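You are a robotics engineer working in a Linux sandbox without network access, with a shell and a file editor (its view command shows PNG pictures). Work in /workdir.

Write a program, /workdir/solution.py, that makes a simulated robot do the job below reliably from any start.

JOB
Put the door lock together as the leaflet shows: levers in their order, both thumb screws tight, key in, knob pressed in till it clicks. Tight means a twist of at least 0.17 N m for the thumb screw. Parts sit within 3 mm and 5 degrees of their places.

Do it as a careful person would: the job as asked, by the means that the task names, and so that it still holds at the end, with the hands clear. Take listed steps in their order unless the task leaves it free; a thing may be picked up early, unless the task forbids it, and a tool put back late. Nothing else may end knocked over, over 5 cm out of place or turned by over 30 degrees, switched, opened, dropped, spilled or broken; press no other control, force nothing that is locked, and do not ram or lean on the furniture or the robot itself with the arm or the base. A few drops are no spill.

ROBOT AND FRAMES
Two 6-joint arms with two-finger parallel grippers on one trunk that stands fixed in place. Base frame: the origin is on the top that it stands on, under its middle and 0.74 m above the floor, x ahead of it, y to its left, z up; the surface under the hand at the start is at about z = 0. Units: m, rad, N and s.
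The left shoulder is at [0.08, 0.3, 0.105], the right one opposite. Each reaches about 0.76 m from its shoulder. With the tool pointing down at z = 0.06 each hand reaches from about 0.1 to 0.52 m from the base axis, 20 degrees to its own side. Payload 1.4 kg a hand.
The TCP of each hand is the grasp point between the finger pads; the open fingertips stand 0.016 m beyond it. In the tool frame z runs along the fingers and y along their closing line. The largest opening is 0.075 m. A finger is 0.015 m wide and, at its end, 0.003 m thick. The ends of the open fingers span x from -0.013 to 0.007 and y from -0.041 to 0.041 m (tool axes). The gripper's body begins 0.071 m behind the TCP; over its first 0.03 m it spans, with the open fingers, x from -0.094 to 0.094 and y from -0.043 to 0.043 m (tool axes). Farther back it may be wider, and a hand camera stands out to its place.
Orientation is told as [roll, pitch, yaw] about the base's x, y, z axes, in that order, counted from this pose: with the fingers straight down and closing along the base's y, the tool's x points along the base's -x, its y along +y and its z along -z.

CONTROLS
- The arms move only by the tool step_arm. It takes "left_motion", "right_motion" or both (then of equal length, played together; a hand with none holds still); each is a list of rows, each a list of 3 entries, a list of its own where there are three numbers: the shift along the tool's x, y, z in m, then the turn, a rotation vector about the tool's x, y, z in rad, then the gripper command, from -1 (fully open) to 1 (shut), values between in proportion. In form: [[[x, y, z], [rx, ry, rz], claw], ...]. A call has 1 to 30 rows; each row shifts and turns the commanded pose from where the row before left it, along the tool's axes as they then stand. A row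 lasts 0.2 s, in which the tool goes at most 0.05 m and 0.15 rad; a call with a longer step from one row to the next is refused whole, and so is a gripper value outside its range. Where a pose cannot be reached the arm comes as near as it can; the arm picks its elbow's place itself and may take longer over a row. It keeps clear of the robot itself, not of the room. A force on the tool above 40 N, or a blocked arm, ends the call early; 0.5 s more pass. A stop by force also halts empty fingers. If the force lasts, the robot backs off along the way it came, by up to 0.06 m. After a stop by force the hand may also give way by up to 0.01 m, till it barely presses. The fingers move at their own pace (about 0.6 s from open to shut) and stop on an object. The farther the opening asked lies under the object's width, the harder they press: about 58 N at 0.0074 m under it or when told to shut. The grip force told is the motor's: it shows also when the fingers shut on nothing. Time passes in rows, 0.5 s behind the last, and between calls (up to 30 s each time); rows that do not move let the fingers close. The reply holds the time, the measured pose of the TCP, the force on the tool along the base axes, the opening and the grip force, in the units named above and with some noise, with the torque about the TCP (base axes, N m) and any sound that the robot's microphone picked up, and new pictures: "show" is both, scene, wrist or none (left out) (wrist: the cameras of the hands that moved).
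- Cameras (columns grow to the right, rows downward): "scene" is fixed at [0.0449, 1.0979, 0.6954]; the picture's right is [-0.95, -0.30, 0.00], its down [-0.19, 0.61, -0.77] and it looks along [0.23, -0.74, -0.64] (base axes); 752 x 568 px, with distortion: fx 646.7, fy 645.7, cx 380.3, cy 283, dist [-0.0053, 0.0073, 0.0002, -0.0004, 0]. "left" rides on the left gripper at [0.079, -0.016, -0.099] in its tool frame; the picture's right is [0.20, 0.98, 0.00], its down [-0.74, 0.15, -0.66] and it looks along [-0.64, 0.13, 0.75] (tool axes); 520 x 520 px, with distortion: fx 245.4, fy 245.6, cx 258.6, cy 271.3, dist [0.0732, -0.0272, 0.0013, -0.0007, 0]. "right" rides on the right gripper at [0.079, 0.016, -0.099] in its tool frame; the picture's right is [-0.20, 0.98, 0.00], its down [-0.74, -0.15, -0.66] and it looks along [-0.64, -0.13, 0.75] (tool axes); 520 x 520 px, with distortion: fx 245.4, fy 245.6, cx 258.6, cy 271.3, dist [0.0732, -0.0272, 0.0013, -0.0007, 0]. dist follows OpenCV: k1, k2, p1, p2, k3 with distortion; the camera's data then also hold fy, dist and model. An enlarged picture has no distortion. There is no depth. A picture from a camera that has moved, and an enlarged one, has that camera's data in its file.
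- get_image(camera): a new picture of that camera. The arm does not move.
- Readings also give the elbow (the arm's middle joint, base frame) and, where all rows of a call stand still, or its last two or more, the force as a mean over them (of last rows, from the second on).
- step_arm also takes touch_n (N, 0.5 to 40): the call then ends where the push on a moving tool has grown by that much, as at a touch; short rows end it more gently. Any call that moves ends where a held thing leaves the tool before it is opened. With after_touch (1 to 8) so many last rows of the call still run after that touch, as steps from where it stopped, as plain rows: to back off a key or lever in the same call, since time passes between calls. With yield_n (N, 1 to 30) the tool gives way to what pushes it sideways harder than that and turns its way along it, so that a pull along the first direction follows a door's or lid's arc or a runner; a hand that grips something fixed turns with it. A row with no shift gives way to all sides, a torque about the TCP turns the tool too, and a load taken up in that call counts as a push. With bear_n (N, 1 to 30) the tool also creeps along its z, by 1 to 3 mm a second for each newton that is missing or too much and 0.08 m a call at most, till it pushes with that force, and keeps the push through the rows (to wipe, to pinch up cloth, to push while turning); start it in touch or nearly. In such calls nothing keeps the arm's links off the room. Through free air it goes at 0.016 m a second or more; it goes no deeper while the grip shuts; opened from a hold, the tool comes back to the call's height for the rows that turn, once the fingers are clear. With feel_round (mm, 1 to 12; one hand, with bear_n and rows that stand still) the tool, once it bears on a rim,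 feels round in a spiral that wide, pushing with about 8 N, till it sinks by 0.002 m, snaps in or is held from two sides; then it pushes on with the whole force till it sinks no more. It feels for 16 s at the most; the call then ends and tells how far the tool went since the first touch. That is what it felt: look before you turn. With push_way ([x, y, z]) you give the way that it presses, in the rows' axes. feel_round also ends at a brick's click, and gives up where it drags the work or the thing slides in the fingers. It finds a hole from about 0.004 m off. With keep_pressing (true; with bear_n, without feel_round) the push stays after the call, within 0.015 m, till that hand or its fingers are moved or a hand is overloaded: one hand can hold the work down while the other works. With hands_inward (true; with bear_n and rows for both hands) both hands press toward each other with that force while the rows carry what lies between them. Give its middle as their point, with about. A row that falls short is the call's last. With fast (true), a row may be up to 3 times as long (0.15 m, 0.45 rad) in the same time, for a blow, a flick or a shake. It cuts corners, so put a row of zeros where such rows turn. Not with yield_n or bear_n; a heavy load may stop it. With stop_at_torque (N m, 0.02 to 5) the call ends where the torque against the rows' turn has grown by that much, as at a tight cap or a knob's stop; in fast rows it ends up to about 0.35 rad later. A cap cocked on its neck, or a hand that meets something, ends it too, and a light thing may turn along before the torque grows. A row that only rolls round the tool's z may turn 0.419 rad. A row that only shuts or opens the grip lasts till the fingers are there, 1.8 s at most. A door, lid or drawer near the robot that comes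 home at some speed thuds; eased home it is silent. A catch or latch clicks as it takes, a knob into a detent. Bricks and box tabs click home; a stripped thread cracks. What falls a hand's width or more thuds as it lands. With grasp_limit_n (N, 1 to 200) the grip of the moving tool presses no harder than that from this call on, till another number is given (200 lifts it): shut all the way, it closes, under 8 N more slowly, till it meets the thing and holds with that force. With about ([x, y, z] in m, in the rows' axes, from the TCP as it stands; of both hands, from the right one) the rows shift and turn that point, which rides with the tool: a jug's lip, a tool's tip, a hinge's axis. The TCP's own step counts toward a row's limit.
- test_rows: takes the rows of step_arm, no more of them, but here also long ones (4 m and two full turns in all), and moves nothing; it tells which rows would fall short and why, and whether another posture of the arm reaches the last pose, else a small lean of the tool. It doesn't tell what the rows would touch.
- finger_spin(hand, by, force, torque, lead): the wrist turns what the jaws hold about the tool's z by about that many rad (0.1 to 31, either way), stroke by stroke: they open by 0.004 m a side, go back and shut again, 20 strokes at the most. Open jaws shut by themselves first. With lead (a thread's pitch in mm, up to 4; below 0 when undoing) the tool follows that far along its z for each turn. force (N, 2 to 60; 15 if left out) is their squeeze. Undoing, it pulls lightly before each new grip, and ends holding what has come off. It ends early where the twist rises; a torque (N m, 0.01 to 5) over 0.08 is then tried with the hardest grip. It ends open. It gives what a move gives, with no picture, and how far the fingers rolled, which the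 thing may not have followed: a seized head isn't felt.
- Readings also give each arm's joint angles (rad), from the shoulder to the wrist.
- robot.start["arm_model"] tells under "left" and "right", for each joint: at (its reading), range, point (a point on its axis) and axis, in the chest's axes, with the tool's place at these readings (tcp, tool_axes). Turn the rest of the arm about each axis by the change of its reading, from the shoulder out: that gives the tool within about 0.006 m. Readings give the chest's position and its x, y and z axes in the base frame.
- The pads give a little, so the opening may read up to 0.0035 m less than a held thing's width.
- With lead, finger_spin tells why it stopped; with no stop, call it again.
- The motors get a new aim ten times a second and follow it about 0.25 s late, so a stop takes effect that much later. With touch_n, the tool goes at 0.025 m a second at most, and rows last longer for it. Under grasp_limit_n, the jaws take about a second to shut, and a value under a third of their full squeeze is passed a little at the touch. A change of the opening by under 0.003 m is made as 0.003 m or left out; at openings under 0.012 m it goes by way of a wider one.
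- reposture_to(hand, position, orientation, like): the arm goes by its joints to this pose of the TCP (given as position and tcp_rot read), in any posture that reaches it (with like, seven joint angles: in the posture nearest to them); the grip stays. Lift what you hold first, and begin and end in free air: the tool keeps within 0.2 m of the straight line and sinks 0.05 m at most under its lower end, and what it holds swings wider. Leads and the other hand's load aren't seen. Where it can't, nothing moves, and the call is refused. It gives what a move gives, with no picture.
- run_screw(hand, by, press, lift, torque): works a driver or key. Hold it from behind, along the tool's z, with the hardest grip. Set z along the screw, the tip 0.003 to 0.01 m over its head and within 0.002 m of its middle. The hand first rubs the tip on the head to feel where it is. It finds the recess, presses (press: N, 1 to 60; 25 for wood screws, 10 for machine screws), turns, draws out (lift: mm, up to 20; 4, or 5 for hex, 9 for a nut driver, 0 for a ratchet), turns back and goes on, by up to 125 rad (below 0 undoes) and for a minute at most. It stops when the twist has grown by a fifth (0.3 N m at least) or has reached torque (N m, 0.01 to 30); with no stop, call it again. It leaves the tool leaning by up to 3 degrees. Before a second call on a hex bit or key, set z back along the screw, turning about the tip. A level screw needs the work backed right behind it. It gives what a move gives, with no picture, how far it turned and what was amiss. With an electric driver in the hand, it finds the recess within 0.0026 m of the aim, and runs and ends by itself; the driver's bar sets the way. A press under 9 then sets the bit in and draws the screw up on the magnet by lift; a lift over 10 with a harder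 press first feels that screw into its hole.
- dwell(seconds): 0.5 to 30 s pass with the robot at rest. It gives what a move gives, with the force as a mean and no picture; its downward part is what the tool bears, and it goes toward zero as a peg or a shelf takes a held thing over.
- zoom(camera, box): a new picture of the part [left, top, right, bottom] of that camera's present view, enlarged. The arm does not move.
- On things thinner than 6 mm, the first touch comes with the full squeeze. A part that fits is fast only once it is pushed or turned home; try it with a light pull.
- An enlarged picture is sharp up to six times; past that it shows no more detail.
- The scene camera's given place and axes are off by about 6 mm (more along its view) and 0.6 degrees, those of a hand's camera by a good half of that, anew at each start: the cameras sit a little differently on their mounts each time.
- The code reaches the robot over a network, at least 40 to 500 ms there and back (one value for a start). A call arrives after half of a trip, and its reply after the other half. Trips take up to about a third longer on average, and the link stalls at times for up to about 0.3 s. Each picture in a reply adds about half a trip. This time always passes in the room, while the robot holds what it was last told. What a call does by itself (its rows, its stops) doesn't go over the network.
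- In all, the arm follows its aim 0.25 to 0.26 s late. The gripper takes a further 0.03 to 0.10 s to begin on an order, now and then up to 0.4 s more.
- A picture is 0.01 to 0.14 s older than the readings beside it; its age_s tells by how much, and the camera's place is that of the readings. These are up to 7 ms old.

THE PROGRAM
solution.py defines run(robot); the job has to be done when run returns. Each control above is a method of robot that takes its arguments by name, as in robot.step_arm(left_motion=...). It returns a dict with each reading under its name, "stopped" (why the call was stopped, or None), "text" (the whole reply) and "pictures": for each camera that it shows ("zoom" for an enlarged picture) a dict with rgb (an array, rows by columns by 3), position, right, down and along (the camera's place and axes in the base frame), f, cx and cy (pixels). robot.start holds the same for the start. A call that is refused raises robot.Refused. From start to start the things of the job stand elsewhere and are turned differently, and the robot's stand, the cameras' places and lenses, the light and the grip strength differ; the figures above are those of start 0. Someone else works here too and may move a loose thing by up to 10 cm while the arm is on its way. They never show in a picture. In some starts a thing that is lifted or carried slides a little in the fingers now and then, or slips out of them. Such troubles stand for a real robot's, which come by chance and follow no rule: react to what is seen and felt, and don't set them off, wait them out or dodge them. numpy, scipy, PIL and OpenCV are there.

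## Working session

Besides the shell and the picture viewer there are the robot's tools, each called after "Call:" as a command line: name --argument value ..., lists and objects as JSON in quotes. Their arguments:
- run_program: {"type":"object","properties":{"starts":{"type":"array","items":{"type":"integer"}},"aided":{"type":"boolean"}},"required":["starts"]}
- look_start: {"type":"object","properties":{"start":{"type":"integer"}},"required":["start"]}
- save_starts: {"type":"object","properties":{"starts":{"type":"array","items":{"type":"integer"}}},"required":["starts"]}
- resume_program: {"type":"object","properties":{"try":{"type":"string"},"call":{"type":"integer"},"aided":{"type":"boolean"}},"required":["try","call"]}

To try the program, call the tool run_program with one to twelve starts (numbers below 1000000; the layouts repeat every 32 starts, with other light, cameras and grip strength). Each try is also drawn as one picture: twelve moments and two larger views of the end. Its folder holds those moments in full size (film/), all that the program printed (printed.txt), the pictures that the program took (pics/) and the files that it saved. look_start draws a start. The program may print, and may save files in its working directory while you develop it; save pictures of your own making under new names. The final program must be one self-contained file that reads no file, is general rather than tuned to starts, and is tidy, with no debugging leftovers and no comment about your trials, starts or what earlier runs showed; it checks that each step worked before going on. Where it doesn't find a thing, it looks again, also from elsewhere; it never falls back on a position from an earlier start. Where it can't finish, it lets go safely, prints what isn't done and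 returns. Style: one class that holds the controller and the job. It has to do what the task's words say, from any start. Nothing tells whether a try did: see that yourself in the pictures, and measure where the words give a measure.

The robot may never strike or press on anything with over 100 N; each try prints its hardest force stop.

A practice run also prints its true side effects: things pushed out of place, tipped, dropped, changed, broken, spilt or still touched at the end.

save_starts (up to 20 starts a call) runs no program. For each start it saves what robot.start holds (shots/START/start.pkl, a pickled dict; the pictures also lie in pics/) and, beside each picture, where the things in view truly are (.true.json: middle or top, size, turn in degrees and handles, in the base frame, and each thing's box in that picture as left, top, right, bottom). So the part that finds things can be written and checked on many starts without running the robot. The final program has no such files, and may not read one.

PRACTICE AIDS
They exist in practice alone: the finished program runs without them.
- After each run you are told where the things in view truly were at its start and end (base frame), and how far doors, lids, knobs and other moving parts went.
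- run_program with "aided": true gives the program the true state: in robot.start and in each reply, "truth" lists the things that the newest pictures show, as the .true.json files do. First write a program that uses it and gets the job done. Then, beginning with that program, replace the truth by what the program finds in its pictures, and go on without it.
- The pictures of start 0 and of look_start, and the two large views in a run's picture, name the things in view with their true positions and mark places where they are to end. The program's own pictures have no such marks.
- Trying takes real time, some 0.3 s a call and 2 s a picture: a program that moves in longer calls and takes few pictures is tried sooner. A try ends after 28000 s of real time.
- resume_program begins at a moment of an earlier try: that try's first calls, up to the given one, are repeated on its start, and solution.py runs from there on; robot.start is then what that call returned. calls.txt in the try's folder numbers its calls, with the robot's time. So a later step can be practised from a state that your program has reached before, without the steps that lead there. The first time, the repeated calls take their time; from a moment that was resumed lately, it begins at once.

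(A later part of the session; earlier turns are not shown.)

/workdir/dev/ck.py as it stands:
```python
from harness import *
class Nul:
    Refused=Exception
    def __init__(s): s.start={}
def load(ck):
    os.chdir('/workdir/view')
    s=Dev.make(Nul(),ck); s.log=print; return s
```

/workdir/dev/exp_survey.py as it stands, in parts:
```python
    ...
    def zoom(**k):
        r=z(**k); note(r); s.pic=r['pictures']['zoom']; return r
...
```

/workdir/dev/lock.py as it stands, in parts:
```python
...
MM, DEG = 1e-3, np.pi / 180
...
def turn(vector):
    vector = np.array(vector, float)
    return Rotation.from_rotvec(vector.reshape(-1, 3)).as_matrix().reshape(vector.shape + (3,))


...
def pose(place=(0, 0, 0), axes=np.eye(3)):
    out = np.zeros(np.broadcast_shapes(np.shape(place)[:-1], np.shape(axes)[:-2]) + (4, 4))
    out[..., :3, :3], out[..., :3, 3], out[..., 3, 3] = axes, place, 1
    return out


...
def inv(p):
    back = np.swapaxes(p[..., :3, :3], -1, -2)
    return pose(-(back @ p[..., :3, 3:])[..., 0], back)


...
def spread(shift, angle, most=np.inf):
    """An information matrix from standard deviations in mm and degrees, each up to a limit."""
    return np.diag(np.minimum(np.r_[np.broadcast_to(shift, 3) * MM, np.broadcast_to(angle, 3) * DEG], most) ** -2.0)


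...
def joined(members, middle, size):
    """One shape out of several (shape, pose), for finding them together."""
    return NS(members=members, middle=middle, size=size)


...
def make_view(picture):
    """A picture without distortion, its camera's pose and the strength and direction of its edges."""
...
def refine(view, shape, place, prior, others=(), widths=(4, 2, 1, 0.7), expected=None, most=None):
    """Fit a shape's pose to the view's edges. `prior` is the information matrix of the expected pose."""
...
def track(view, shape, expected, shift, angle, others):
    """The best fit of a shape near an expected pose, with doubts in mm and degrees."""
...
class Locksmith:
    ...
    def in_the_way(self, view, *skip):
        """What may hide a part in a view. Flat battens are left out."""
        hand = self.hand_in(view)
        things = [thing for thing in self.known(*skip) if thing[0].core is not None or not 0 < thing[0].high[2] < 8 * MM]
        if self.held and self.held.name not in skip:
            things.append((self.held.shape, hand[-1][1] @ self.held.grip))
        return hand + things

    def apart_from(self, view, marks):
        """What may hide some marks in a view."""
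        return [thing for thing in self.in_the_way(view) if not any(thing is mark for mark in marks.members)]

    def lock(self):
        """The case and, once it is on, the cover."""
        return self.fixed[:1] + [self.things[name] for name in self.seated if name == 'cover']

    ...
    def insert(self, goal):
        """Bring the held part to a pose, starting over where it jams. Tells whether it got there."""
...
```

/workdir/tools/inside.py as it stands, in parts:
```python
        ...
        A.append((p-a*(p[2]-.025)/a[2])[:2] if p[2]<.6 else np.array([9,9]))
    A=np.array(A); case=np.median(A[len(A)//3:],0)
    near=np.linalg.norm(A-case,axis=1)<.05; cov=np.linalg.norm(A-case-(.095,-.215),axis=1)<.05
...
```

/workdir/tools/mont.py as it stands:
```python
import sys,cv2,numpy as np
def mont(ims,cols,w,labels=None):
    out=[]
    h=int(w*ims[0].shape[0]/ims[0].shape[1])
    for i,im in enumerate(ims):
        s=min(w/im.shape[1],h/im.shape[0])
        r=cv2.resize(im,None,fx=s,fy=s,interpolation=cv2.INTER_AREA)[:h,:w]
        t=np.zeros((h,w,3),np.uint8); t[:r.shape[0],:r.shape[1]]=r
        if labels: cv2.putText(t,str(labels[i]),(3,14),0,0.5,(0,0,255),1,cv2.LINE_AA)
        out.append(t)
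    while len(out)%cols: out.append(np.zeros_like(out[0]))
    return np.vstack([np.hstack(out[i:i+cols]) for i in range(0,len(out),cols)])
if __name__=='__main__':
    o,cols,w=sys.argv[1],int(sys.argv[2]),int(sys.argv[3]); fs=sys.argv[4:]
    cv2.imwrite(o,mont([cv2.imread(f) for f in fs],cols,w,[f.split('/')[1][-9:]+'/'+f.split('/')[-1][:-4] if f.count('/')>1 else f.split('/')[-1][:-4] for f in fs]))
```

View /workdir/view/m.jpg

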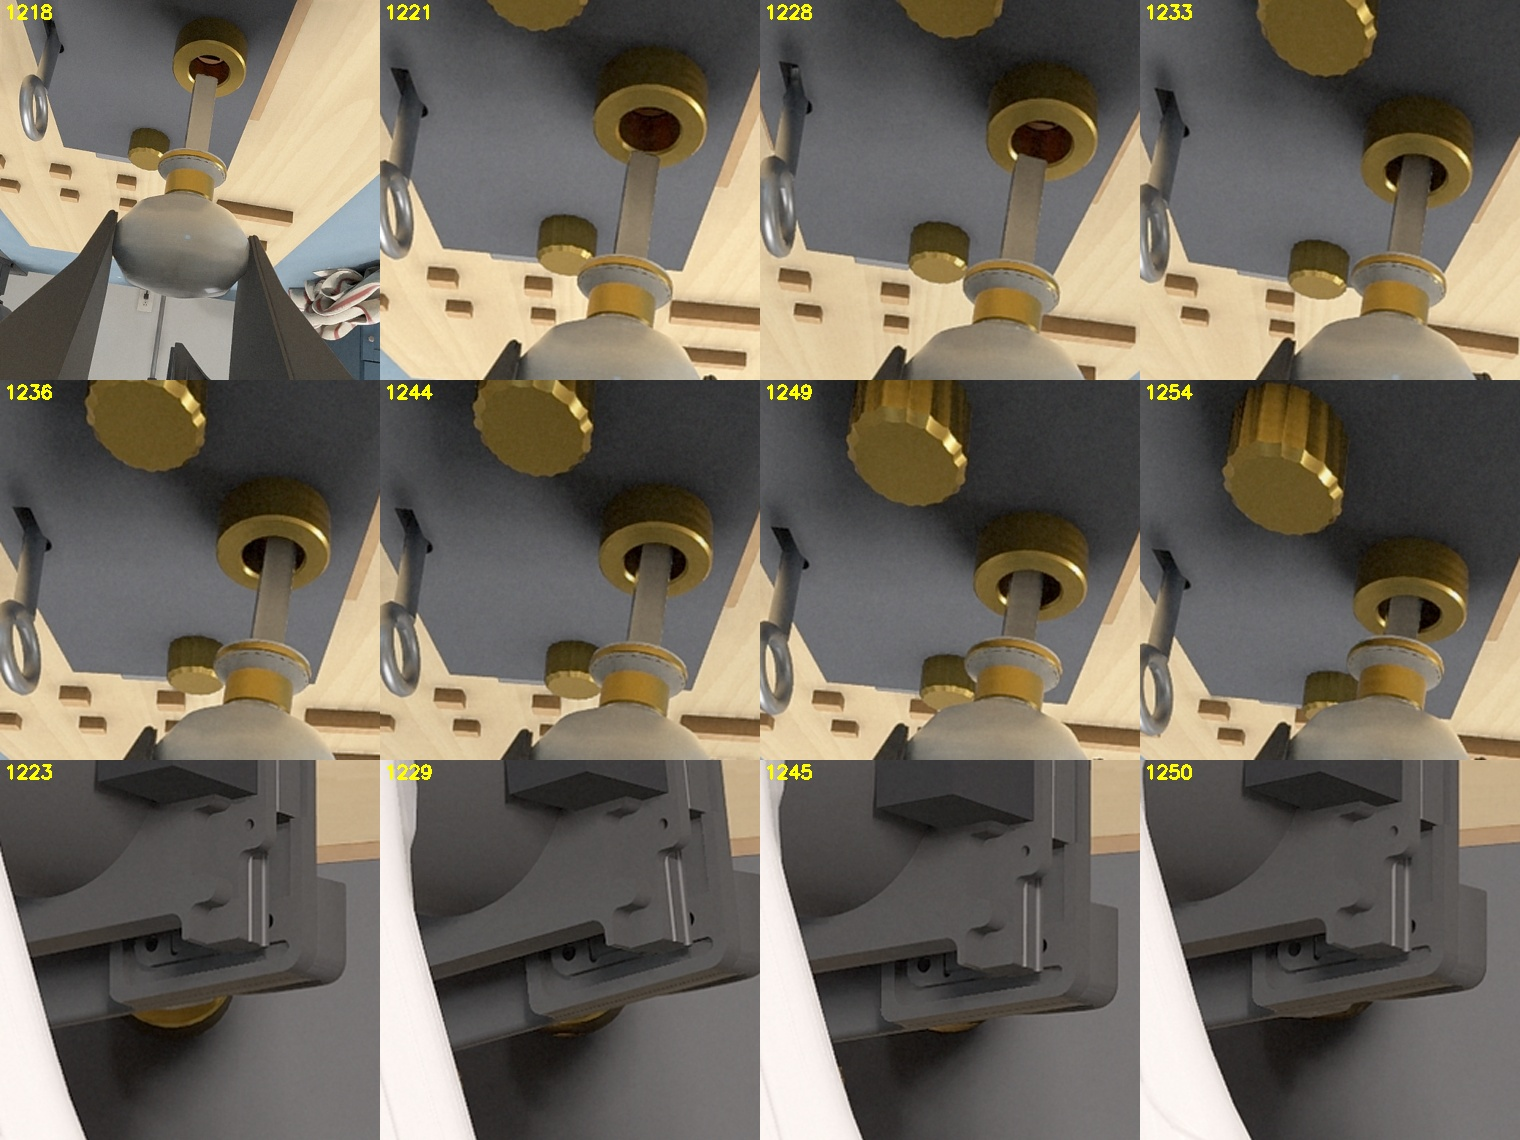

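Call:
run_program --starts '[230,238,245,255]'

```text
start 230: the program ran to its end; ended at 2370 s after 1108 calls; force stops 0; side effects: none; picture: runs/057_start230/film.png
truly, at the start (base frame, m): latch bolt middle [0.441, 0.377, 0.022], turned 75.0 degrees; spindle follower middle [0.175, 0.403, 0.026], turned -144.0 degrees; coil spring middle [0.245, 0.252, 0.018], turned 82.0 degrees; dead bolt middle [0.245, 0.57, 0.022], turned 178.0 degrees; brass lock lever middle [0.31, 0.064, 0.023], turned -90.0 degrees; copper lock lever middle [0.2, 0.064, 0.023], turned -90.0 degrees; blued lock lever middle [0.255, 0.064, 0.023], turned -90.0 degrees; lock cover middle [0.425, 0.035, 0.03], turned -90.0 degrees; door key middle [0.205, 0.198, 0.05], turned -90.0 degrees; thumb screw middle [0.439, 0.212, 0.025], turned 172.0 degrees; thumb screw middle [0.283, 0.43, 0.025], turned 18.0 degrees; door knob middle [0.345, 0.632, 0.028], turned 146.0 degrees; lock case middle [0.33, 0.25, 0.026], turned -90.0 degrees; lock parts board middle [0.33, 0.25, 0.026], turned -90.0 degrees; striped cloth middle [0.626, -0.116, 0.026], its own corners [[0.558, -0.107, 0.001], [0.621, -0.235, 0.001], [0.604, -0.209, 0.057], [0.653, 0.046, 0.001]], 18% lying open; door lock leaflet middle [0.606, 0.547, 0.133], turned -89.0 degrees
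truly, at the end (base frame, m): latch bolt middle [0.357, 0.226, 0.029], turned -90.0 degrees; dead bolt middle [0.309, 0.223, 0.029], turned -90.0 degrees; lock cover middle [0.33, 0.25, 0.045], turned -89.0 degrees; door key middle [0.289, 0.257, 0.053], turned -90.0 degrees; thumb screw middle [0.332, 0.198, 0.043], turned -35.0 degrees; thumb screw middle [0.328, 0.308, 0.043], turned -158.0 degrees; door knob middle [0.356, 0.27, 0.059], turned -180.0 degrees; lock case middle [0.33, 0.25, 0.026], turned -90.0 degrees; lock parts board middle [0.33, 0.25, 0.026], turned -90.0 degrees; striped cloth middle [0.626, -0.116, 0.026], its own corners [[0.558, -0.107, 0.001], [0.621, -0.235, 0.001], [0.604, -0.209, 0.057], [0.653, 0.046, 0.001]], 18% lying open; door lock leaflet middle [0.606, 0.547, 0.133], turned -89.0 degrees
The lock is put together.

start 238: the program ran to its end; ended at 2248 s after 1113 calls; force stops 0; side effects: none; picture: runs/057_start238/film.png
truly, at the start (base frame, m): latch bolt middle [0.191, 0.477, 0.022], turned 45.0 degrees; spindle follower middle [0.402, 0.374, 0.026], turned 62.0 degrees; coil spring middle [0.285, 0.376, 0.018], turned 162.0 degrees; dead bolt middle [0.232, 0.624, 0.022], turned -53.0 degrees; brass lock lever middle [0.31, 0.064, 0.023], turned -90.0 degrees; copper lock lever middle [0.2, 0.064, 0.023], turned -90.0 degrees; blued lock lever middle [0.255, 0.064, 0.023], turned -90.0 degrees; lock cover middle [0.425, 0.035, 0.03], turned -90.0 degrees; door key middle [0.205, 0.198, 0.05], turned -90.0 degrees; thumb screw middle [0.518, 0.25, 0.013], turned -145.0 degrees; thumb screw middle [0.448, 0.417, 0.025], turned 89.0 degrees; door knob middle [0.372, 0.62, 0.027], turned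 93.0 degrees; lock case middle [0.33, 0.25, 0.026], turned -90.0 degrees; lock parts board middle [0.33, 0.25, 0.026], turned -90.0 degrees; striped cloth middle [0.626, -0.116, 0.026], its own corners [[0.558, -0.107, 0.001], [0.621, -0.235, 0.001], [0.604, -0.209, 0.057], [0.653, 0.046, 0.001]], 18% lying open; door lock leaflet middle [0.611, 0.533, 0.133], turned -88.0 degrees
truly, at the end (base frame, m): latch bolt middle [0.357, 0.226, 0.029], turned -90.0 degrees; spindle follower middle [0.357, 0.274, 0.03], turned -91.0 degrees; coil spring middle [0.356, 0.308, 0.025], turned 88.0 degrees; dead bolt middle [0.309, 0.224, 0.029], turned -90.0 degrees; lock cover middle [0.331, 0.25, 0.045], turned -90.0 degrees; door key middle [0.289, 0.256, 0.053], turned -90.0 degrees; thumb screw middle [0.328, 0.308, 0.044], turned -129.0 degrees; thumb screw middle [0.332, 0.198, 0.044], turned -30.0 degrees; door knob middle [0.357, 0.27, 0.059], turned 179.0 degrees; lock case middle [0.33, 0.25, 0.026], turned -90.0 degrees; lock parts board middle [0.33, 0.25, 0.026], turned -90.0 degrees; striped cloth middle [0.626, -0.116, 0.026], its own corners [[0.558, -0.107, 0.001], [0.621, -0.235, 0.001], [0.604, -0.209, 0.057], [0.653, 0.046, 0.001]], 18% lying open; door lock leaflet middle [0.611, 0.533, 0.133], turned -88.0 degrees
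The lock is put together.

start 245: the program ran to its end; ended at 2245 s after 1211 calls; force stops 0; side effects: none; picture: runs/057_start245/film.png
truly, at the start (base frame, m): latch bolt middle [0.424, 0.46, 0.022], turned 72.0 degrees; spindle follower middle [0.281, 0.368, 0.026], turned 95.0 degrees; coil spring middle [0.211, 0.52, 0.018], turned 104.0 degrees; dead bolt middle [0.282, 0.62, 0.022], turned 82.0 degrees; brass lock lever middle [0.31, 0.064, 0.023], turned -90.0 degrees; copper lock lever middle [0.2, 0.064, 0.023], turned -90.0 degrees; lock cover middle [0.425, 0.035, 0.03], turned -90.0 degrees; door key middle [0.205, 0.198, 0.05], turned -90.0 degrees; thumb screw middle [0.416, 0.222, 0.025], turned 61.0 degrees; thumb screw middle [0.138, 0.321, 0.013], turned 176.0 degrees; door knob middle [0.392, 0.644, 0.024], turned 8.0 degrees; lock case middle [0.33, 0.25, 0.026], turned -90.0 degrees; lock parts board middle [0.33, 0.25, 0.026], turned -90.0 degrees; striped cloth middle [0.626, -0.116, 0.026], its own corners [[0.558, -0.107, 0.001], [0.621, -0.235, 0.001], [0.604, -0.209, 0.057], [0.653, 0.046, 0.001]], 18% lying open; door lock leaflet middle [0.603, 0.592, 0.133], turned -90.0 degrees
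truly, at the end (base frame, m): latch bolt middle [0.356, 0.228, 0.029], turned -89.0 degrees; spindle follower middle [0.356, 0.274, 0.03], turned -90.0 degrees; dead bolt middle [0.308, 0.223, 0.029], turned -90.0 degrees; lock cover middle [0.33, 0.25, 0.045], turned -90.0 degrees; door key middle [0.289, 0.257, 0.053], turned -90.0 degrees; thumb screw middle [0.332, 0.198, 0.043], turned -86.0 degrees; thumb screw middle [0.328, 0.308, 0.043], turned -6.0 degrees; door knob middle [0.356, 0.27, 0.059], turned -92.0 degrees; lock case middle [0.33, 0.25, 0.026], turned -90.0 degrees; lock parts board middle [0.33, 0.25, 0.026], turned -90.0 degrees; striped cloth middle [0.626, -0.116, 0.026], its own corners [[0.558, -0.107, 0.001], [0.621, -0.235, 0.001], [0.604, -0.209, 0.057], [0.653, 0.046, 0.001]], 18% lying open; door lock leaflet middle [0.603, 0.592, 0.133], turned -90.0 degrees
The lock is put together.

start 255: the program ran to its end; ended at 2022 s after 1061 calls; force stops 0; side effects: none; picture: runs/057_start255/film.png
truly, at the start (base frame, m): latch bolt middle [0.435, 0.495, 0.022], turned -90.0 degrees; spindle follower middle [0.449, 0.268, 0.026], turned -36.0 degrees; coil spring middle [0.463, 0.39, 0.018], turned -133.0 degrees; dead bolt middle [0.199, 0.538, 0.022], turned -12.0 degrees; brass lock lever middle [0.31, 0.064, 0.023], turned -90.0 degrees; copper lock lever middle [0.2, 0.064, 0.023], turned -90.0 degrees; blued lock lever middle [0.255, 0.064, 0.023], turned -90.0 degrees; lock cover middle [0.425, 0.035, 0.03], turned -90.0 degrees; thumb screw middle [0.131, 0.452, 0.013], turned 153.0 degrees; thumb screw middle [0.458, 0.168, 0.025], turned 39.0 degrees; door knob middle [0.332, 0.623, 0.027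], turned -124.0 degrees; lock case middle [0.33, 0.25, 0.026], turned -90.0 degrees; lock parts board middle [0.33, 0.25, 0.026], turned -90.0 degrees; striped cloth middle [0.626, -0.116, 0.026], its own corners [[0.558, -0.107, 0.001], [0.621, -0.235, 0.001], [0.604, -0.209, 0.057], [0.653, 0.046, 0.001]], 18% lying open; door lock leaflet middle [0.606, 0.564, 0.133], turned -89.0 degrees
truly, at the end (base frame, m): latch bolt middle [0.357, 0.225, 0.029], turned -90.0 degrees; spindle follower middle [0.356, 0.275, 0.03], turned -90.0 degrees; dead bolt middle [0.308, 0.223, 0.029], turned -90.0 degrees; lock cover middle [0.33, 0.251, 0.045], turned -90.0 degrees; door key middle [0.29, 0.256, 0.053], turned -90.0 degrees; thumb screw middle [0.332, 0.198, 0.044], turned -85.0 degrees; thumb screw middle [0.328, 0.308, 0.043], turned 56.0 degrees; door knob middle [0.356, 0.271, 0.059], turned 179.0 degrees; lock case middle [0.33, 0.25, 0.026], turned -90.0 degrees; lock parts board middle [0.33, 0.25, 0.026], turned -90.0 degrees; striped cloth middle [0.626, -0.116, 0.026], its own corners [[0.558, -0.107, 0.001], [0.621, -0.235, 0.001], [0.604, -0.209, 0.057], [0.653, 0.046, 0.001]], 18% lying open; door lock leaflet middle [0.606, 0.564, 0.133], turned -89.0 degrees
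The lock is put together.
```

```bash
cd /workdir; sed -i 's/case=np.median(A\[len(A)\/\/3:\],0)/case=np.median(A[-25:][A[-25:,0]<5],0)/' tools/inside.py; python tools/inside.py 056_start240 057_start{230,238,245,255}; cp view/m.jpg view/in.jpg
cat > tools/t_latch.py <<'E'
import sys,json,glob; sys.path.insert(0,'/workdir/dev')
from ck import *
s=load('/workdir/runs/049_start137/ck_knob.pkl'); W=inv(pose((.33,.25,.012),turn(-90*DEG*Z))); P=s.parts['latch bolt']; s.gap=.034
for run in ('057_start245','057_start255','057_start238','057_start230'):
    F=sorted(glob.glob('/workdir/runs/%s/pics/*zoom.png'%run),key=lambda f:int(os.path.basename(f).split('_')[0])); out=[]
    for f in F[-5:]+F[-60:-5:4]:
        d=json.load(open(f[:-3]+'json'))
        if d['position'][2]>.6: continue
        d['rgb']=cv2.imread(f)[...,::-1].copy(); v=make_view(d); v.pose=W@v.pose
        for k in range(2):
            marks=joined(s.lock() if k else s.fixed+s.lock()[1:],s.case.middle,.2); fit=track(v,marks,np.eye(4),(8,1)[k],(3,.5)[k],s.apart_from(v,marks)); v.pose=inv(fit.pose)@v.pose
        if fit.score<.38: continue
        g=max((refine(v,P.shape,pose(-b*MM*X)@P.seat,spread((3,.6,.2),.3),s.in_the_way(v,'latch bolt'),(3,1.5,1,.7)) for b in (0,2,4)),key=lambda g:g.score)
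        if g.count>40 and g.score>.35: out.append((int(os.path.basename(f).split('_')[0]),round(float((P.seat-g.pose)[0,3]*1e3),1),round(g.score,2)))
    print(run,sorted(out))
E
python tools/t_latch.py
python - <<'E'
import glob,json,os
for R in sorted(glob.glob('/workdir/runs/05[67]_start*')):
    C=[l.split() for l in open(R+'/calls.txt')]; Z=[float(c[1]) for c in C if c[3]=='zoom']
    P=sorted(glob.glob(R+'/pics/*zoom.json'),key=lambda f:int(os.path.basename(f).split('_')[0])); S=[]
    for t,f in zip(Z,P):
        if .295<json.load(open(f))['position'][2]<.6:
            if S and t-S[-1][1]<200: S[-1][1]=t
            else: S.append([t,t,os.path.basename(f).split('_')[0]])
    print(R[-12:],'searches',S)
E
```

```text
056_start240 [0.58  0.365] []
057_start230 [0.502 0.242] []
057_start238 [0.516 0.299] []
057_start245 [0.555 0.283] []
057_start255 [0.625 0.339] []
057_start245 [(1133, 3.1, 0.51)]
057_start255 [(987, -0.8, 0.64), (1103, -0.7, 0.62), (1105, -1.5, 0.61), (1110, -1.7, 0.59), (1121, -1.6, 0.59)]
057_start238 [(1052, 1.0, 0.55), (1120, 0.0, 0.48), (1158, -0.0, 0.57), (1163, 0.1, 0.59), (1173, 0.1, 0.6)]
057_start230 [(1038, 0.1, 0.56), (1152, -1.9, 0.49), (1155, -1.3, 0.56), (1166, -1.0, 0.57)]
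056_start234 searches [[6.6, 64.8, '003']]
056_start240 searches [[7.2, 90.0, '003'], [475.4, 624.3, '172'], [1431.2, 1431.2, '763'], [2880.9, 2880.9, '1465']]
056_start247 searches [[6.9, 68.7, '003']]
056_start251 searches [[6.6, 72.2, '003'], [509.8, 509.8, '230']]
056_start260 searches [[6.6, 62.8, '003']]
056_start274 searches [[7.0, 86.2, '003']]
057_start230 searches [[7.9, 82.9, '003'], [354.9, 354.9, '138']]
057_start238 searches [[6.7, 78.2, '003']]
057_start245 searches [[6.6, 65.0, '003']]
057_start255 searches [[6.6, 67.0, '003']]Traceback (most recent call last):
  File "/workdir/tools/inside.py", line 18, in <module>
    cv2.imwrite('/workdir/view/m.jpg',np.vstack([np.hstack(rows[i:i+2]) for i in range(0,len(rows),2)]))
                                      ~~~~~~~~~^^^^^^^^^^^^^^^^^^^^^^^^^^^^^^^^^^^^^^^^^^^^^^^^^^^^^^^^
    return _nx.concatenate(arrs, 0, dtype=dtype, casting=casting)
           ~~~~~~~~~~~~~~~^^^^^^^^^^^^^^^^^^^^^^^^^^^^^^^^^^^^^^^
ValueError: need at least one array to concatenate
```

View /workdir/view/in.jpg

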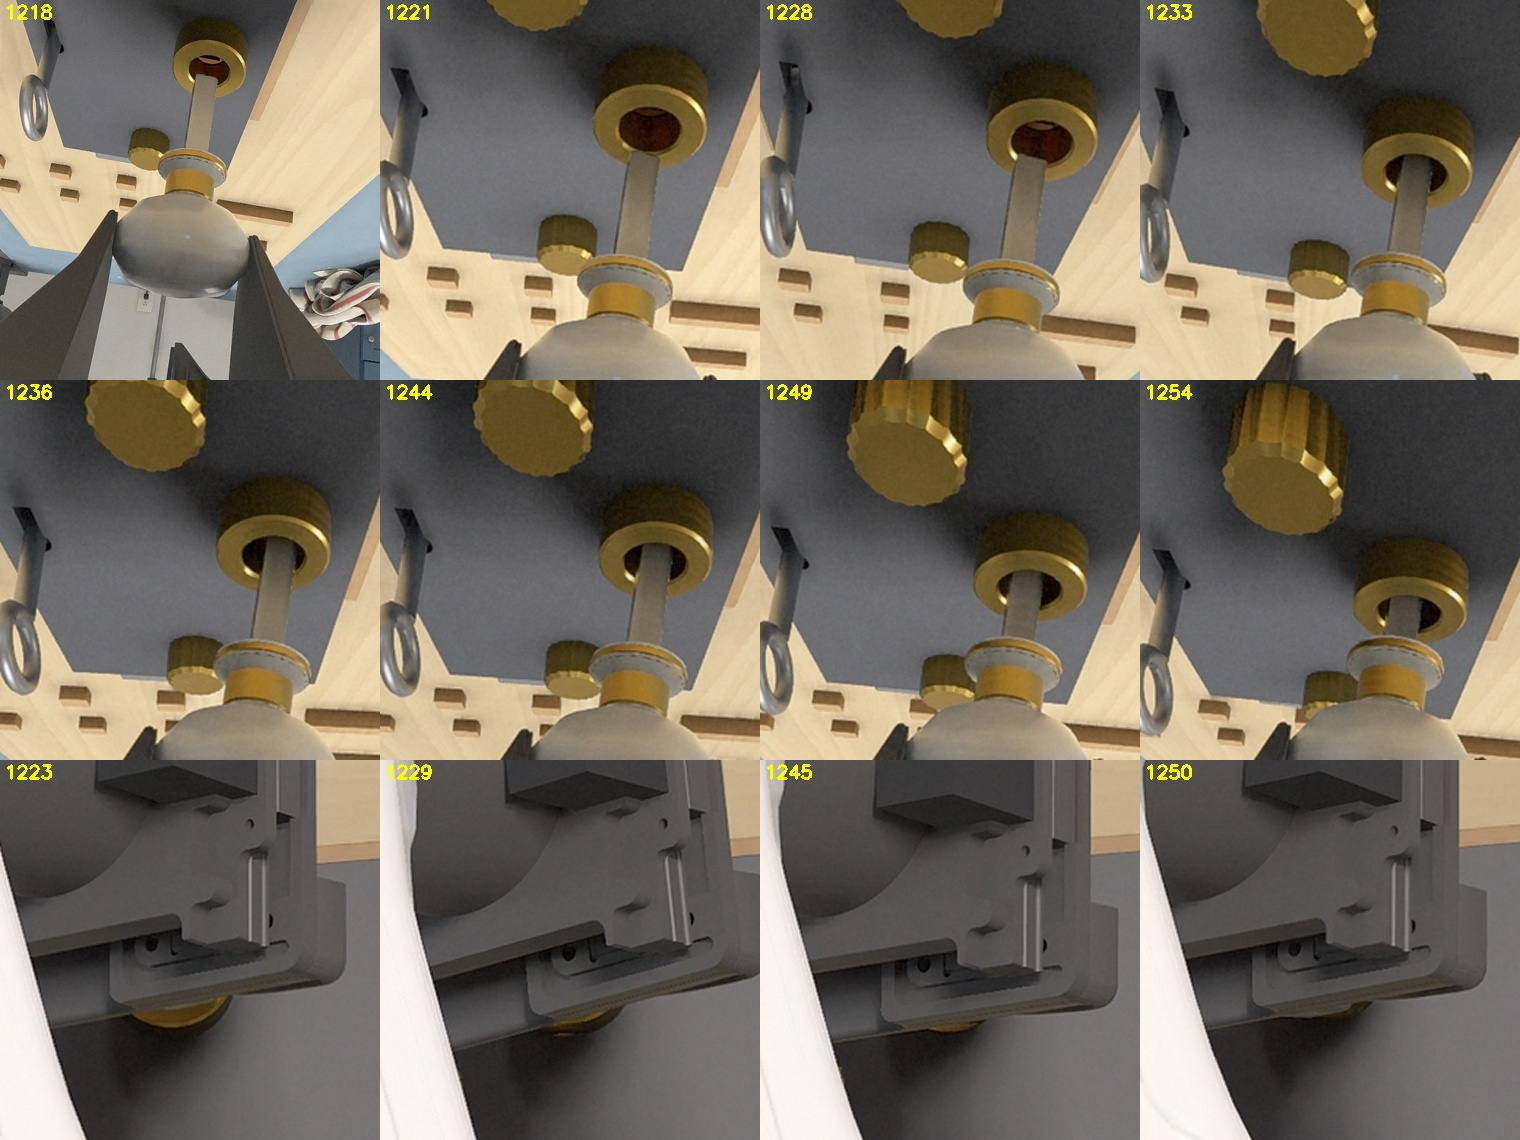

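```bash
cd /workdir && cmp solution.py dev/final_v5.py && echo same && cat tools/inside.py && ls -d runs/05[67]* tries/05[67]* 2>/dev/null; ls
```

```text
same
"""inside.py RUN...: the last picture of the open lock before the cover is fetched, and the end picture"""
import sys,glob,json,os,numpy as np,cv2
rows=[]
for run in sys.argv[1:]:
    R='/workdir/runs/'+run
    P=sorted(glob.glob(R+'/pics/*zoom.json'),key=lambda f:int(os.path.basename(f).split('_')[0])); A=[]
    for f in P:
        d=json.load(open(f)); h,w=cv2.imread(f[:-4]+'png').shape[:2] if not A else (h,w)
        p=np.array(d['position']); a=np.array(d['along'])+np.array(d['right'])*(w/2-d['cx'])/d['f']+np.array(d['down'])*(h/2-d['cy'])/d['f']
        A.append((p-a*(p[2]-.025)/a[2])[:2] if p[2]<.6 else np.array([9,9]))
    A=np.array(A); case=np.median(A[-25:][A[-25:,0]<5],0)
    near=np.linalg.norm(A-case,axis=1)<.05; cov=np.linalg.norm(A-case-(.095,-.215),axis=1)<.05
    ks=[k-1 for k in range(90,len(A)-2) if cov[k] and cov[k+1] and not cov[k-1]]+[k for k in range(90,len(A)-2) if 0]
    k=ks[-1] if ks else None
    print(run,case.round(3),[os.path.basename(P[j]).split('_')[0] for j in ks])
    if k: rows.append([cv2.putText(cv2.resize(((cv2.imread(P[j][:-4]+'png')/255)**.7*255).astype(np.uint8),(480,480)),run[4:]+' '+os.path.basename(P[j])[:4],(5,20),0,.7,(0,255,255),2) for j in (max(i for i in range(k+1) if np.linalg.norm(A[i]-case)<.09 and i<k),)][0])
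while len(rows)%2: rows.append(rows[0]*0)
cv2.imwrite('/workdir/view/m.jpg',np.vstack([np.hstack(rows[i:i+2]) for i in range(0,len(rows),2)]))
runs/056_start234
runs/056_start240
runs/056_start247
runs/056_start251
runs/056_start260
runs/056_start274
runs/057_start230
runs/057_start238
runs/057_start245
runs/057_start255
__pycache__
dev
pics
runs
shots
solution.py
src
src_before_tidy
src_v1
src_v2
src_v3
start0
tools
view
```

```bash
cd /workdir && sed -i 's/case=np.median(A\[-25:\]\[A\[-25:,0\]<5\],0)/case=np.array([.33,.25])/' tools/inside.py && timeout 100 python tools/inside.py 056_start240 057_start230 057_start238 057_start245 057_start255; cat runs/056_start240/printed.txt | tail -30; cat tools/pm.py; cat tools/aim.py; ls runs/056_start240
```

```text
056_start240 [0.33 0.25] ['1054']
057_start230 [0.33 0.25] ['552']
057_start238 [0.33 0.25] ['501']
057_start245 [0.33 0.25] ['623']
057_start255 [0.33 0.25] ['589']
The lock is put together.
"""pm.py RUN cols width t1 t2 ...: montage of the zoom pictures nearest after these times (or #N picture numbers)"""
import sys,glob,os,subprocess
R='/workdir/runs/'+sys.argv[1]
Z=[float(c[1]) for c in (l.split() for l in open(R+'/calls.txt')) if c[3]=='zoom']
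P=sorted(glob.glob(R+'/pics/*zoom.png'),key=lambda f:int(os.path.basename(f).split('_')[0]))
F=[]
for a in sys.argv[4:]:
    if a[0]=='n': F.append(next(f for f in P if int(os.path.basename(f).split('_')[0])>=int(a[1:])))
    else: F.append(next(f for t,f in zip(Z,P) if t>=float(a)))
subprocess.run(['python','/workdir/tools/mont.py','/workdir/view/m.jpg',sys.argv[2],sys.argv[3]]+F)
"""aim.py RUN t0 t1 [x y r]: pictures with the point they look at"""
import sys,glob,json,os
import numpy as np
R='/workdir/runs/'+sys.argv[1]; t0,t1=map(float,sys.argv[2:4])
calls=[l.split() for l in open(R+'/calls.txt')]
Z=[(int(c[0]),float(c[1])) for c in calls if c[3]=='zoom']
P=sorted(glob.glob(R+'/pics/*zoom.json'),key=lambda f:int(os.path.basename(f).split('_')[0]))
for (n,t),f in zip(Z,P):
    if t0<=t<=t1:
        d=json.load(open(f)); p,a=np.array(d['position']),np.array(d['along'])
        w=d.get('width',2*d['cx'])
        from PIL import Image
        W,H=Image.open(f[:-4]+'png').size
        ray=a+np.array(d['right'])*(W/2-d['cx'])/d['f']+np.array(d['down'])*(H/2-d['cy'])/d['f']
        g=p-ray*(p[2]-.01)/ray[2]
        if len(sys.argv)>4 and np.hypot(g[0]-float(sys.argv[4]),g[1]-float(sys.argv[5]))>float(sys.argv[6]): continue
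        print(os.path.basename(f).split('_')[0],'c%d t%.0f at %.0f %.0f h%.0f f%.0f'%(n,t,g[0]*1e3,g[1]*1e3,p[2]*1e3,d['f']),end=' | ')
calls.txt
film
film.png
pics
printed.txt
solution.py
```

View /workdir/view/m.jpg

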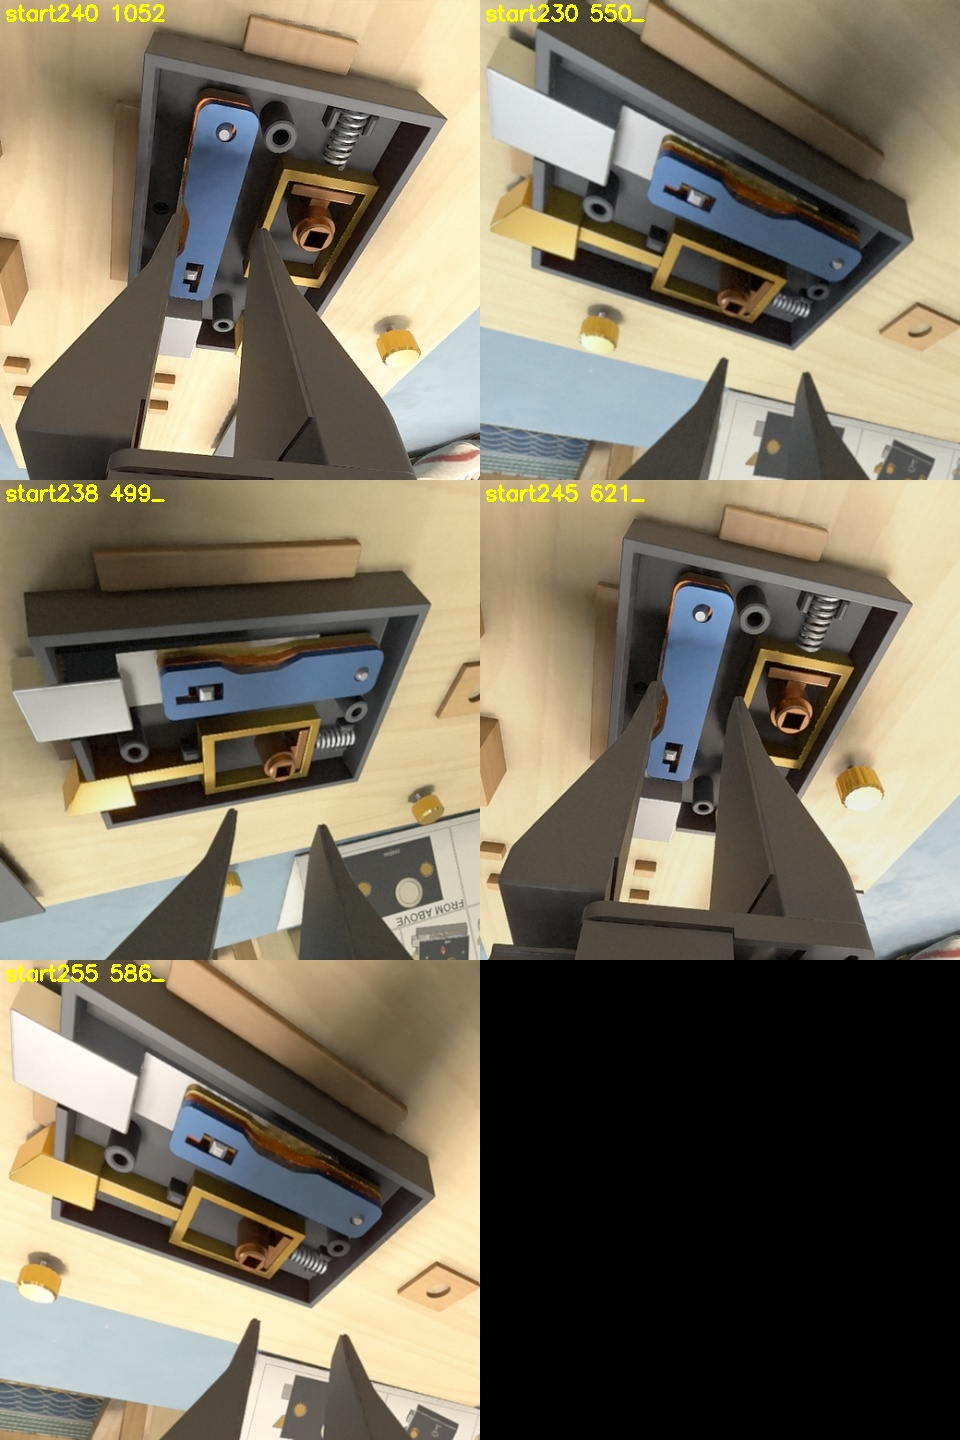

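```bash
cd /workdir && python tools/aim.py 056_start240 330 700; echo; awk '$2>=400 && $2<=490 && $4!="zoom"' runs/056_start240/calls.txt | cut -c1-170 | head -70
```

```text
129 c102 t335 at 230 187 h240 f385 | 130 c103 t336 at 228 207 h240 f899 | 132 c105 t340 at 229 157 h233 f384 | 133 c106 t341 at 225 192 h233 f836 | 137 c109 t359 at 151 252 h242 f348 | 138 c110 t360 at 149 263 h241 f456 | 140 c112 t366 at 186 282 h237 f349 | 141 c113 t367 at 170 261 h238 f423 | 144 c115 t390 at 124 208 h242 f353 | 145 c116 t391 at 70 203 h242 f894 | 147 c118 t398 at 59 167 h245 f356 | 148 c119 t398 at 75 218 h245 f888 | 151 c122 t407 at 328 310 h230 f380 | 152 c123 t408 at 324 328 h230 f655 | 155 c125 t412 at 331 288 h229 f383 | 156 c126 t412 at 327 317 h229 f633 | 159 c128 t442 at 354 353 h230 f380 | 160 c129 t443 at 339 409 h230 f794 | 162 c131 t450 at 335 441 h239 f384 | 163 c132 t450 at 338 412 h239 f847 | 165 c134 t456 at 190 184 h240 f383 | 166 c135 t457 at 179 252 h239 f485 | 168 c137 t463 at 216 281 h235 f344 | 169 c138 t464 at 195 256 h235 f435 | 172 c140 t475 at 523 753 h304 f480 | 174 c142 t478 at 520 751 h300 f478 | 176 c144 t484 at 315 269 h237 f382 | 177 c145 t486 at 334 271 h238 f526 | 179 c147 t490 at 334 303 h238 f383 | 180 c148 t491 at 323 280 h238 f454 | 183 c150 t513 at 223 147 h242 f385 | 184 c151 t514 at 207 127 h242 f432 | 186 c153 t520 at 140 114 h231 f387 | 187 c154 t521 at 160 133 h231 f459 | 191 c157 t544 at 447 508 h182 f252 | 192 c158 t545 at 453 493 h182 f492 | 196 c162 t555 at 455 492 h146 f422 | 208 c173 t577 at 320 258 h182 f328 | 209 c174 t579 at 336 273 h182 f445 | 212 c177 t584 at 321 258 h177 f419 | 213 c178 t585 at 320 259 h177 f418 | 217 c182 t590 at 320 259 h167 f403 | 221 c186 t596 at 321 259 h173 f412 | 223 c188 t599 at 321 260 h173 f412 |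 226 c190 t602 at 321 259 h173 f412 | 228 c192 t606 at 320 259 h173 f412 | 230 c194 t609 at 321 259 h173 f412 | 232 c196 t612 at 320 260 h173 f413 | 233 c197 t612 at 320 261 h173 f413 | 235 c199 t615 at 320 259 h168 f407 | 236 c200 t615 at 320 261 h168 f406 | 242 c206 t624 at 350 229 h334 f383 | 244 c208 t628 at 364 312 h240 f382 | 245 c209 t629 at 380 255 h240 f528 | 248 c211 t635 at 341 249 h237 f377 | 249 c212 t636 at 365 235 h237 f565 | 252 c215 t665 at 364 157 h181 f252 | 253 c216 t666 at 355 217 h181 f434 | 258 c220 t674 at 356 217 h149 f370 | 269 c231 t693 at 366 160 h176 f252 | 270 c232 t694 at 365 191 h176 f381 | 273 c235 t700 at 342 182 h161 f277 | 
120 403.4 s test_rows
121 406.8 s step_arm
124 411.2 s step_arm
127 441.7 s step_arm
130 449.3 s step_arm
133 455.6 s step_arm
136 462.5 s step_arm
139 475.1 s step_arm
141 477.4 s step_arm
143 484.3 s step_arm
146 489.5 s step_arm
```

```bash
cd /workdir && python tools/aim.py 056_start240 700 9000 | tr '|' '\n' | awk 'NF{x=int($5/25);y=int($6/25); k=x" "y; if(k!=p){printf "%s %s at %s %s %s | ",$1,$3,$5,$6,$7}; p=k}' | cut -c1-9000; echo; for r in runs/05[67]*; do echo $r $(tail -1 $r/calls.txt); done
```

```text
273 t700 at 342 182 h161 | 279 t706 at 350 181 h158 | 302 t736 at 342 182 h166 | 306 t744 at 446 580 h202 | 307 t745 at 434 611 h202 | 321 t776 at 388 280 h190 | 325 t782 at 356 253 h177 | 343 t804 at 347 253 h191 | 346 t808 at 373 232 h223 | 351 t836 at 213 269 h170 | 352 t837 at 174 314 h170 | 355 t843 at 176 315 h140 | 368 t866 at 342 359 h161 | 372 t873 at 350 360 h154 | 496 t1040 at 349 381 h159 | 497 t1041 at 350 361 h159 | 511 t1059 at 350 349 h146 | 517 t1067 at 351 350 h139 | 520 t1072 at 349 348 h139 | 522 t1074 at 350 352 h143 | 534 t1089 at 348 349 h139 | 537 t1092 at 351 357 h144 | 547 t1105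 at 348 349 h139 | 549 t1107 at 349 354 h144 | 551 t1110 at 352 358 h142 | 598 t1175 at 346 372 h163 | 602 t1182 at 350 366 h156 | 681 t1290 at 349 380 h149 | 685 t1297 at 346 367 h155 | 687 t1300 at 350 360 h158 | 689 t1303 at 349 359 h159 | 698 t1313 at 350 352 h141 | 735 t1373 at 453 337 h151 | 736 t1374 at 440 356 h151 | 748 t1399 at 360 210 h210 | 751 t1409 at 492 288 h153 | 752 t1410 at 432 356 h153 | 763 t1431 at 416 330 h321 | 765 t1435 at 447 333 h230 | 766 t1436 at 423 361 h230 | 768 t1440 at 404 344 h233 | 769 t1441 at 414 371 h233 | 771 t1447 at 341 218 h212 | 773 t1459 at 450 337 h182 | 774 t1460 at 426 362 h182 | 790 t1490 at 335 236 h183 | 791 t1492 at 366 285 h183 | 794 t1497 at 336 236 h171 | 818 t1535 at 169 442 h188 | 819 t1535 at 222 384 h188 | 835 t1563 at 305 465 h160 | 836 t1564 at 252 440 h160 | 848 t1592 at 233 551 h176 | 849 t1593 at 233 475 h176 | 864 t1627 at 344 222 h168 | 865 t1628 at 348 254 h168 | 892 t1664 at 342 249 h134 | 900 t1676 at 332 258 h160 | 903 t1682 at 317 46 h191 | 904 t1683 at 311 61 h192 | 917 t1707 at 336 244 h185 | 918 t1709 at 319 235 h185 | 921 t1714 at 336 244 h171 | 959 t1767 at 334 270 h181 | 962 t1774 at 206 49 h193 | 963 t1775 at 200 65 h193 | 976 t1800 at 336 244 h178 | 977 t1801 at 317 240 h178 | 980 t1806 at 337 244 h170 | 1012 t1849 at 338 272 h188 | 1015 t1855 at 264 33 h181 | 1016 t1856 at 255 58 h181 | 1030 t1883 at 339 240 h165 | 1031 t1884 at 320 224 h165 | 1034 t1890 at 339 238 h150 | 1054 t1915 at 512 5 h177 | 1055 t1916 at 432 20 h177 | 1073 t1954 at 402 213 h174 | 1074 t1956 at 375 189 h174 | 1077 t1960 at 339 236 h155 | 1113 t2016 at 431 137 h182 | 1114 t2017 at 446 181 h182 | 1131 t2052 at 338 237 h186 | 1132 t2054 at 342 264 h186 | 1135 t2059 at 339 235 h172 | 1174 t2119 at 216 642 h196 | 1175 t2120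 at 209 586 h196 | 1191 t2154 at 339 143 h182 | 1192 t2155 at 338 162 h182 | 1195 t2160 at 352 179 h175 | 1204 t2173 at 354 173 h169 | 1206 t2176 at 354 177 h170 | 1210 t2180 at 348 177 h165 | 1215 t2186 at 345 174 h163 | 1220 t2193 at 345 189 h191 | 1224 t2203 at 309 363 h197 | 1227 t2208 at 305 323 h180 | 1304 t2476 at 323 259 h199 | 1383 t2750 at 220 126 h218 | 1384 t2751 at 203 177 h218 | 1387 t2756 at 207 172 h187 | 1398 t2776 at 333 245 h227 | 1399 t2777 at 302 205 h227 | 1402 t2783 at 333 243 h204 | 1459 t2863 at 338 276 h216 | 1460 t2866 at 338 255 h216 | 1462 t2875 at 382 674 h186 | 1463 t2876 at 355 661 h186 | 1465 t2881 at 364 618 h322 | 1467 t2884 at 480 654 h234 | 1468 t2885 at 438 634 h234 | 1470 t2889 at 424 611 h234 | 1471 t2890 at 416 636 h234 | 1473 t2902 at 668 753 h122 | 1474 t2903 at 479 683 h122 | 1480 t2917 at 466 682 h85 | 1491 t2944 at 436 481 h125 | 1492 t2945 at 333 527 h125 | 1501 t2966 at 272 541 h210 | 1502 t2966 at 245 556 h210 | 1518 t3000 at 734 280 h178 | 1519 t3001 at 540 277 h178 | 1522 t3007 at 818 248 h154 | 1523 t3008 at 388 195 h780 | 1524 t3009 at 398 200 h780 | 1527 t3018 at 699 400 h154 | 1528 t3019 at 393 204 h780 | 1529 t3019 at 707 402 h154 | 1530 t3020 at 393 204 h780 | 1533 t3025 at 612 374 h148 | 1534 t3025 at 385 217 h780 | 1536 t3029 at 644 385 h148 | 1537 t3029 at 387 216 h780 | 1539 t3033 at 678 399 h148 | 1540 t3033 at 388 217 h780 | 1542 t3037 at 675 397 h148 | 1543 t3037 at 389 216 h780 | 1545 t3041 at 662 395 h148 | 1546 t3041 at 387 217 h780 | 1548 t3044 at 670 395 h148 | 1549 t3045 at 388 216 h780 | 1551 t3048 at 641 389 h148 | 1552 t3049 at 387 216 h780 | 1553 t3050 at 653 392 h148 | 1554 t3050 at 387 217 h780 | 1556 t3053 at 604 375 h144 | 1557 t3053 at 382 226 h780 | 1560 t3058 at 576 359 h139 | 1561 t3059 at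 377 234 h780 | 1564 t3063 at 565 350 h134 | 1568 t3069 at 558 345 h132 | 1574 t3076 at 709 386 h164 | 1577 t3080 at 375 249 h252 | 1581 t3088 at 343 246 h236 | 1593 t3110 at 309 306 h215 | 

runs/056_start234 1082 2082.7 s step_arm
runs/056_start240 1527 3116.8 s step_arm
runs/056_start247 956 2053.2 s step_arm
runs/056_start251 1165 2245.9 s step_arm
runs/056_start260 1229 2270.2 s step_arm
runs/056_start274 1018 2309.7 s step_arm
runs/057_start230 1108 2369.7 s step_arm
runs/057_start238 1113 2247.7 s step_arm
runs/057_start245 1211 2245.1 s step_arm
runs/057_start255 1061 2022.4 s step_arm
```

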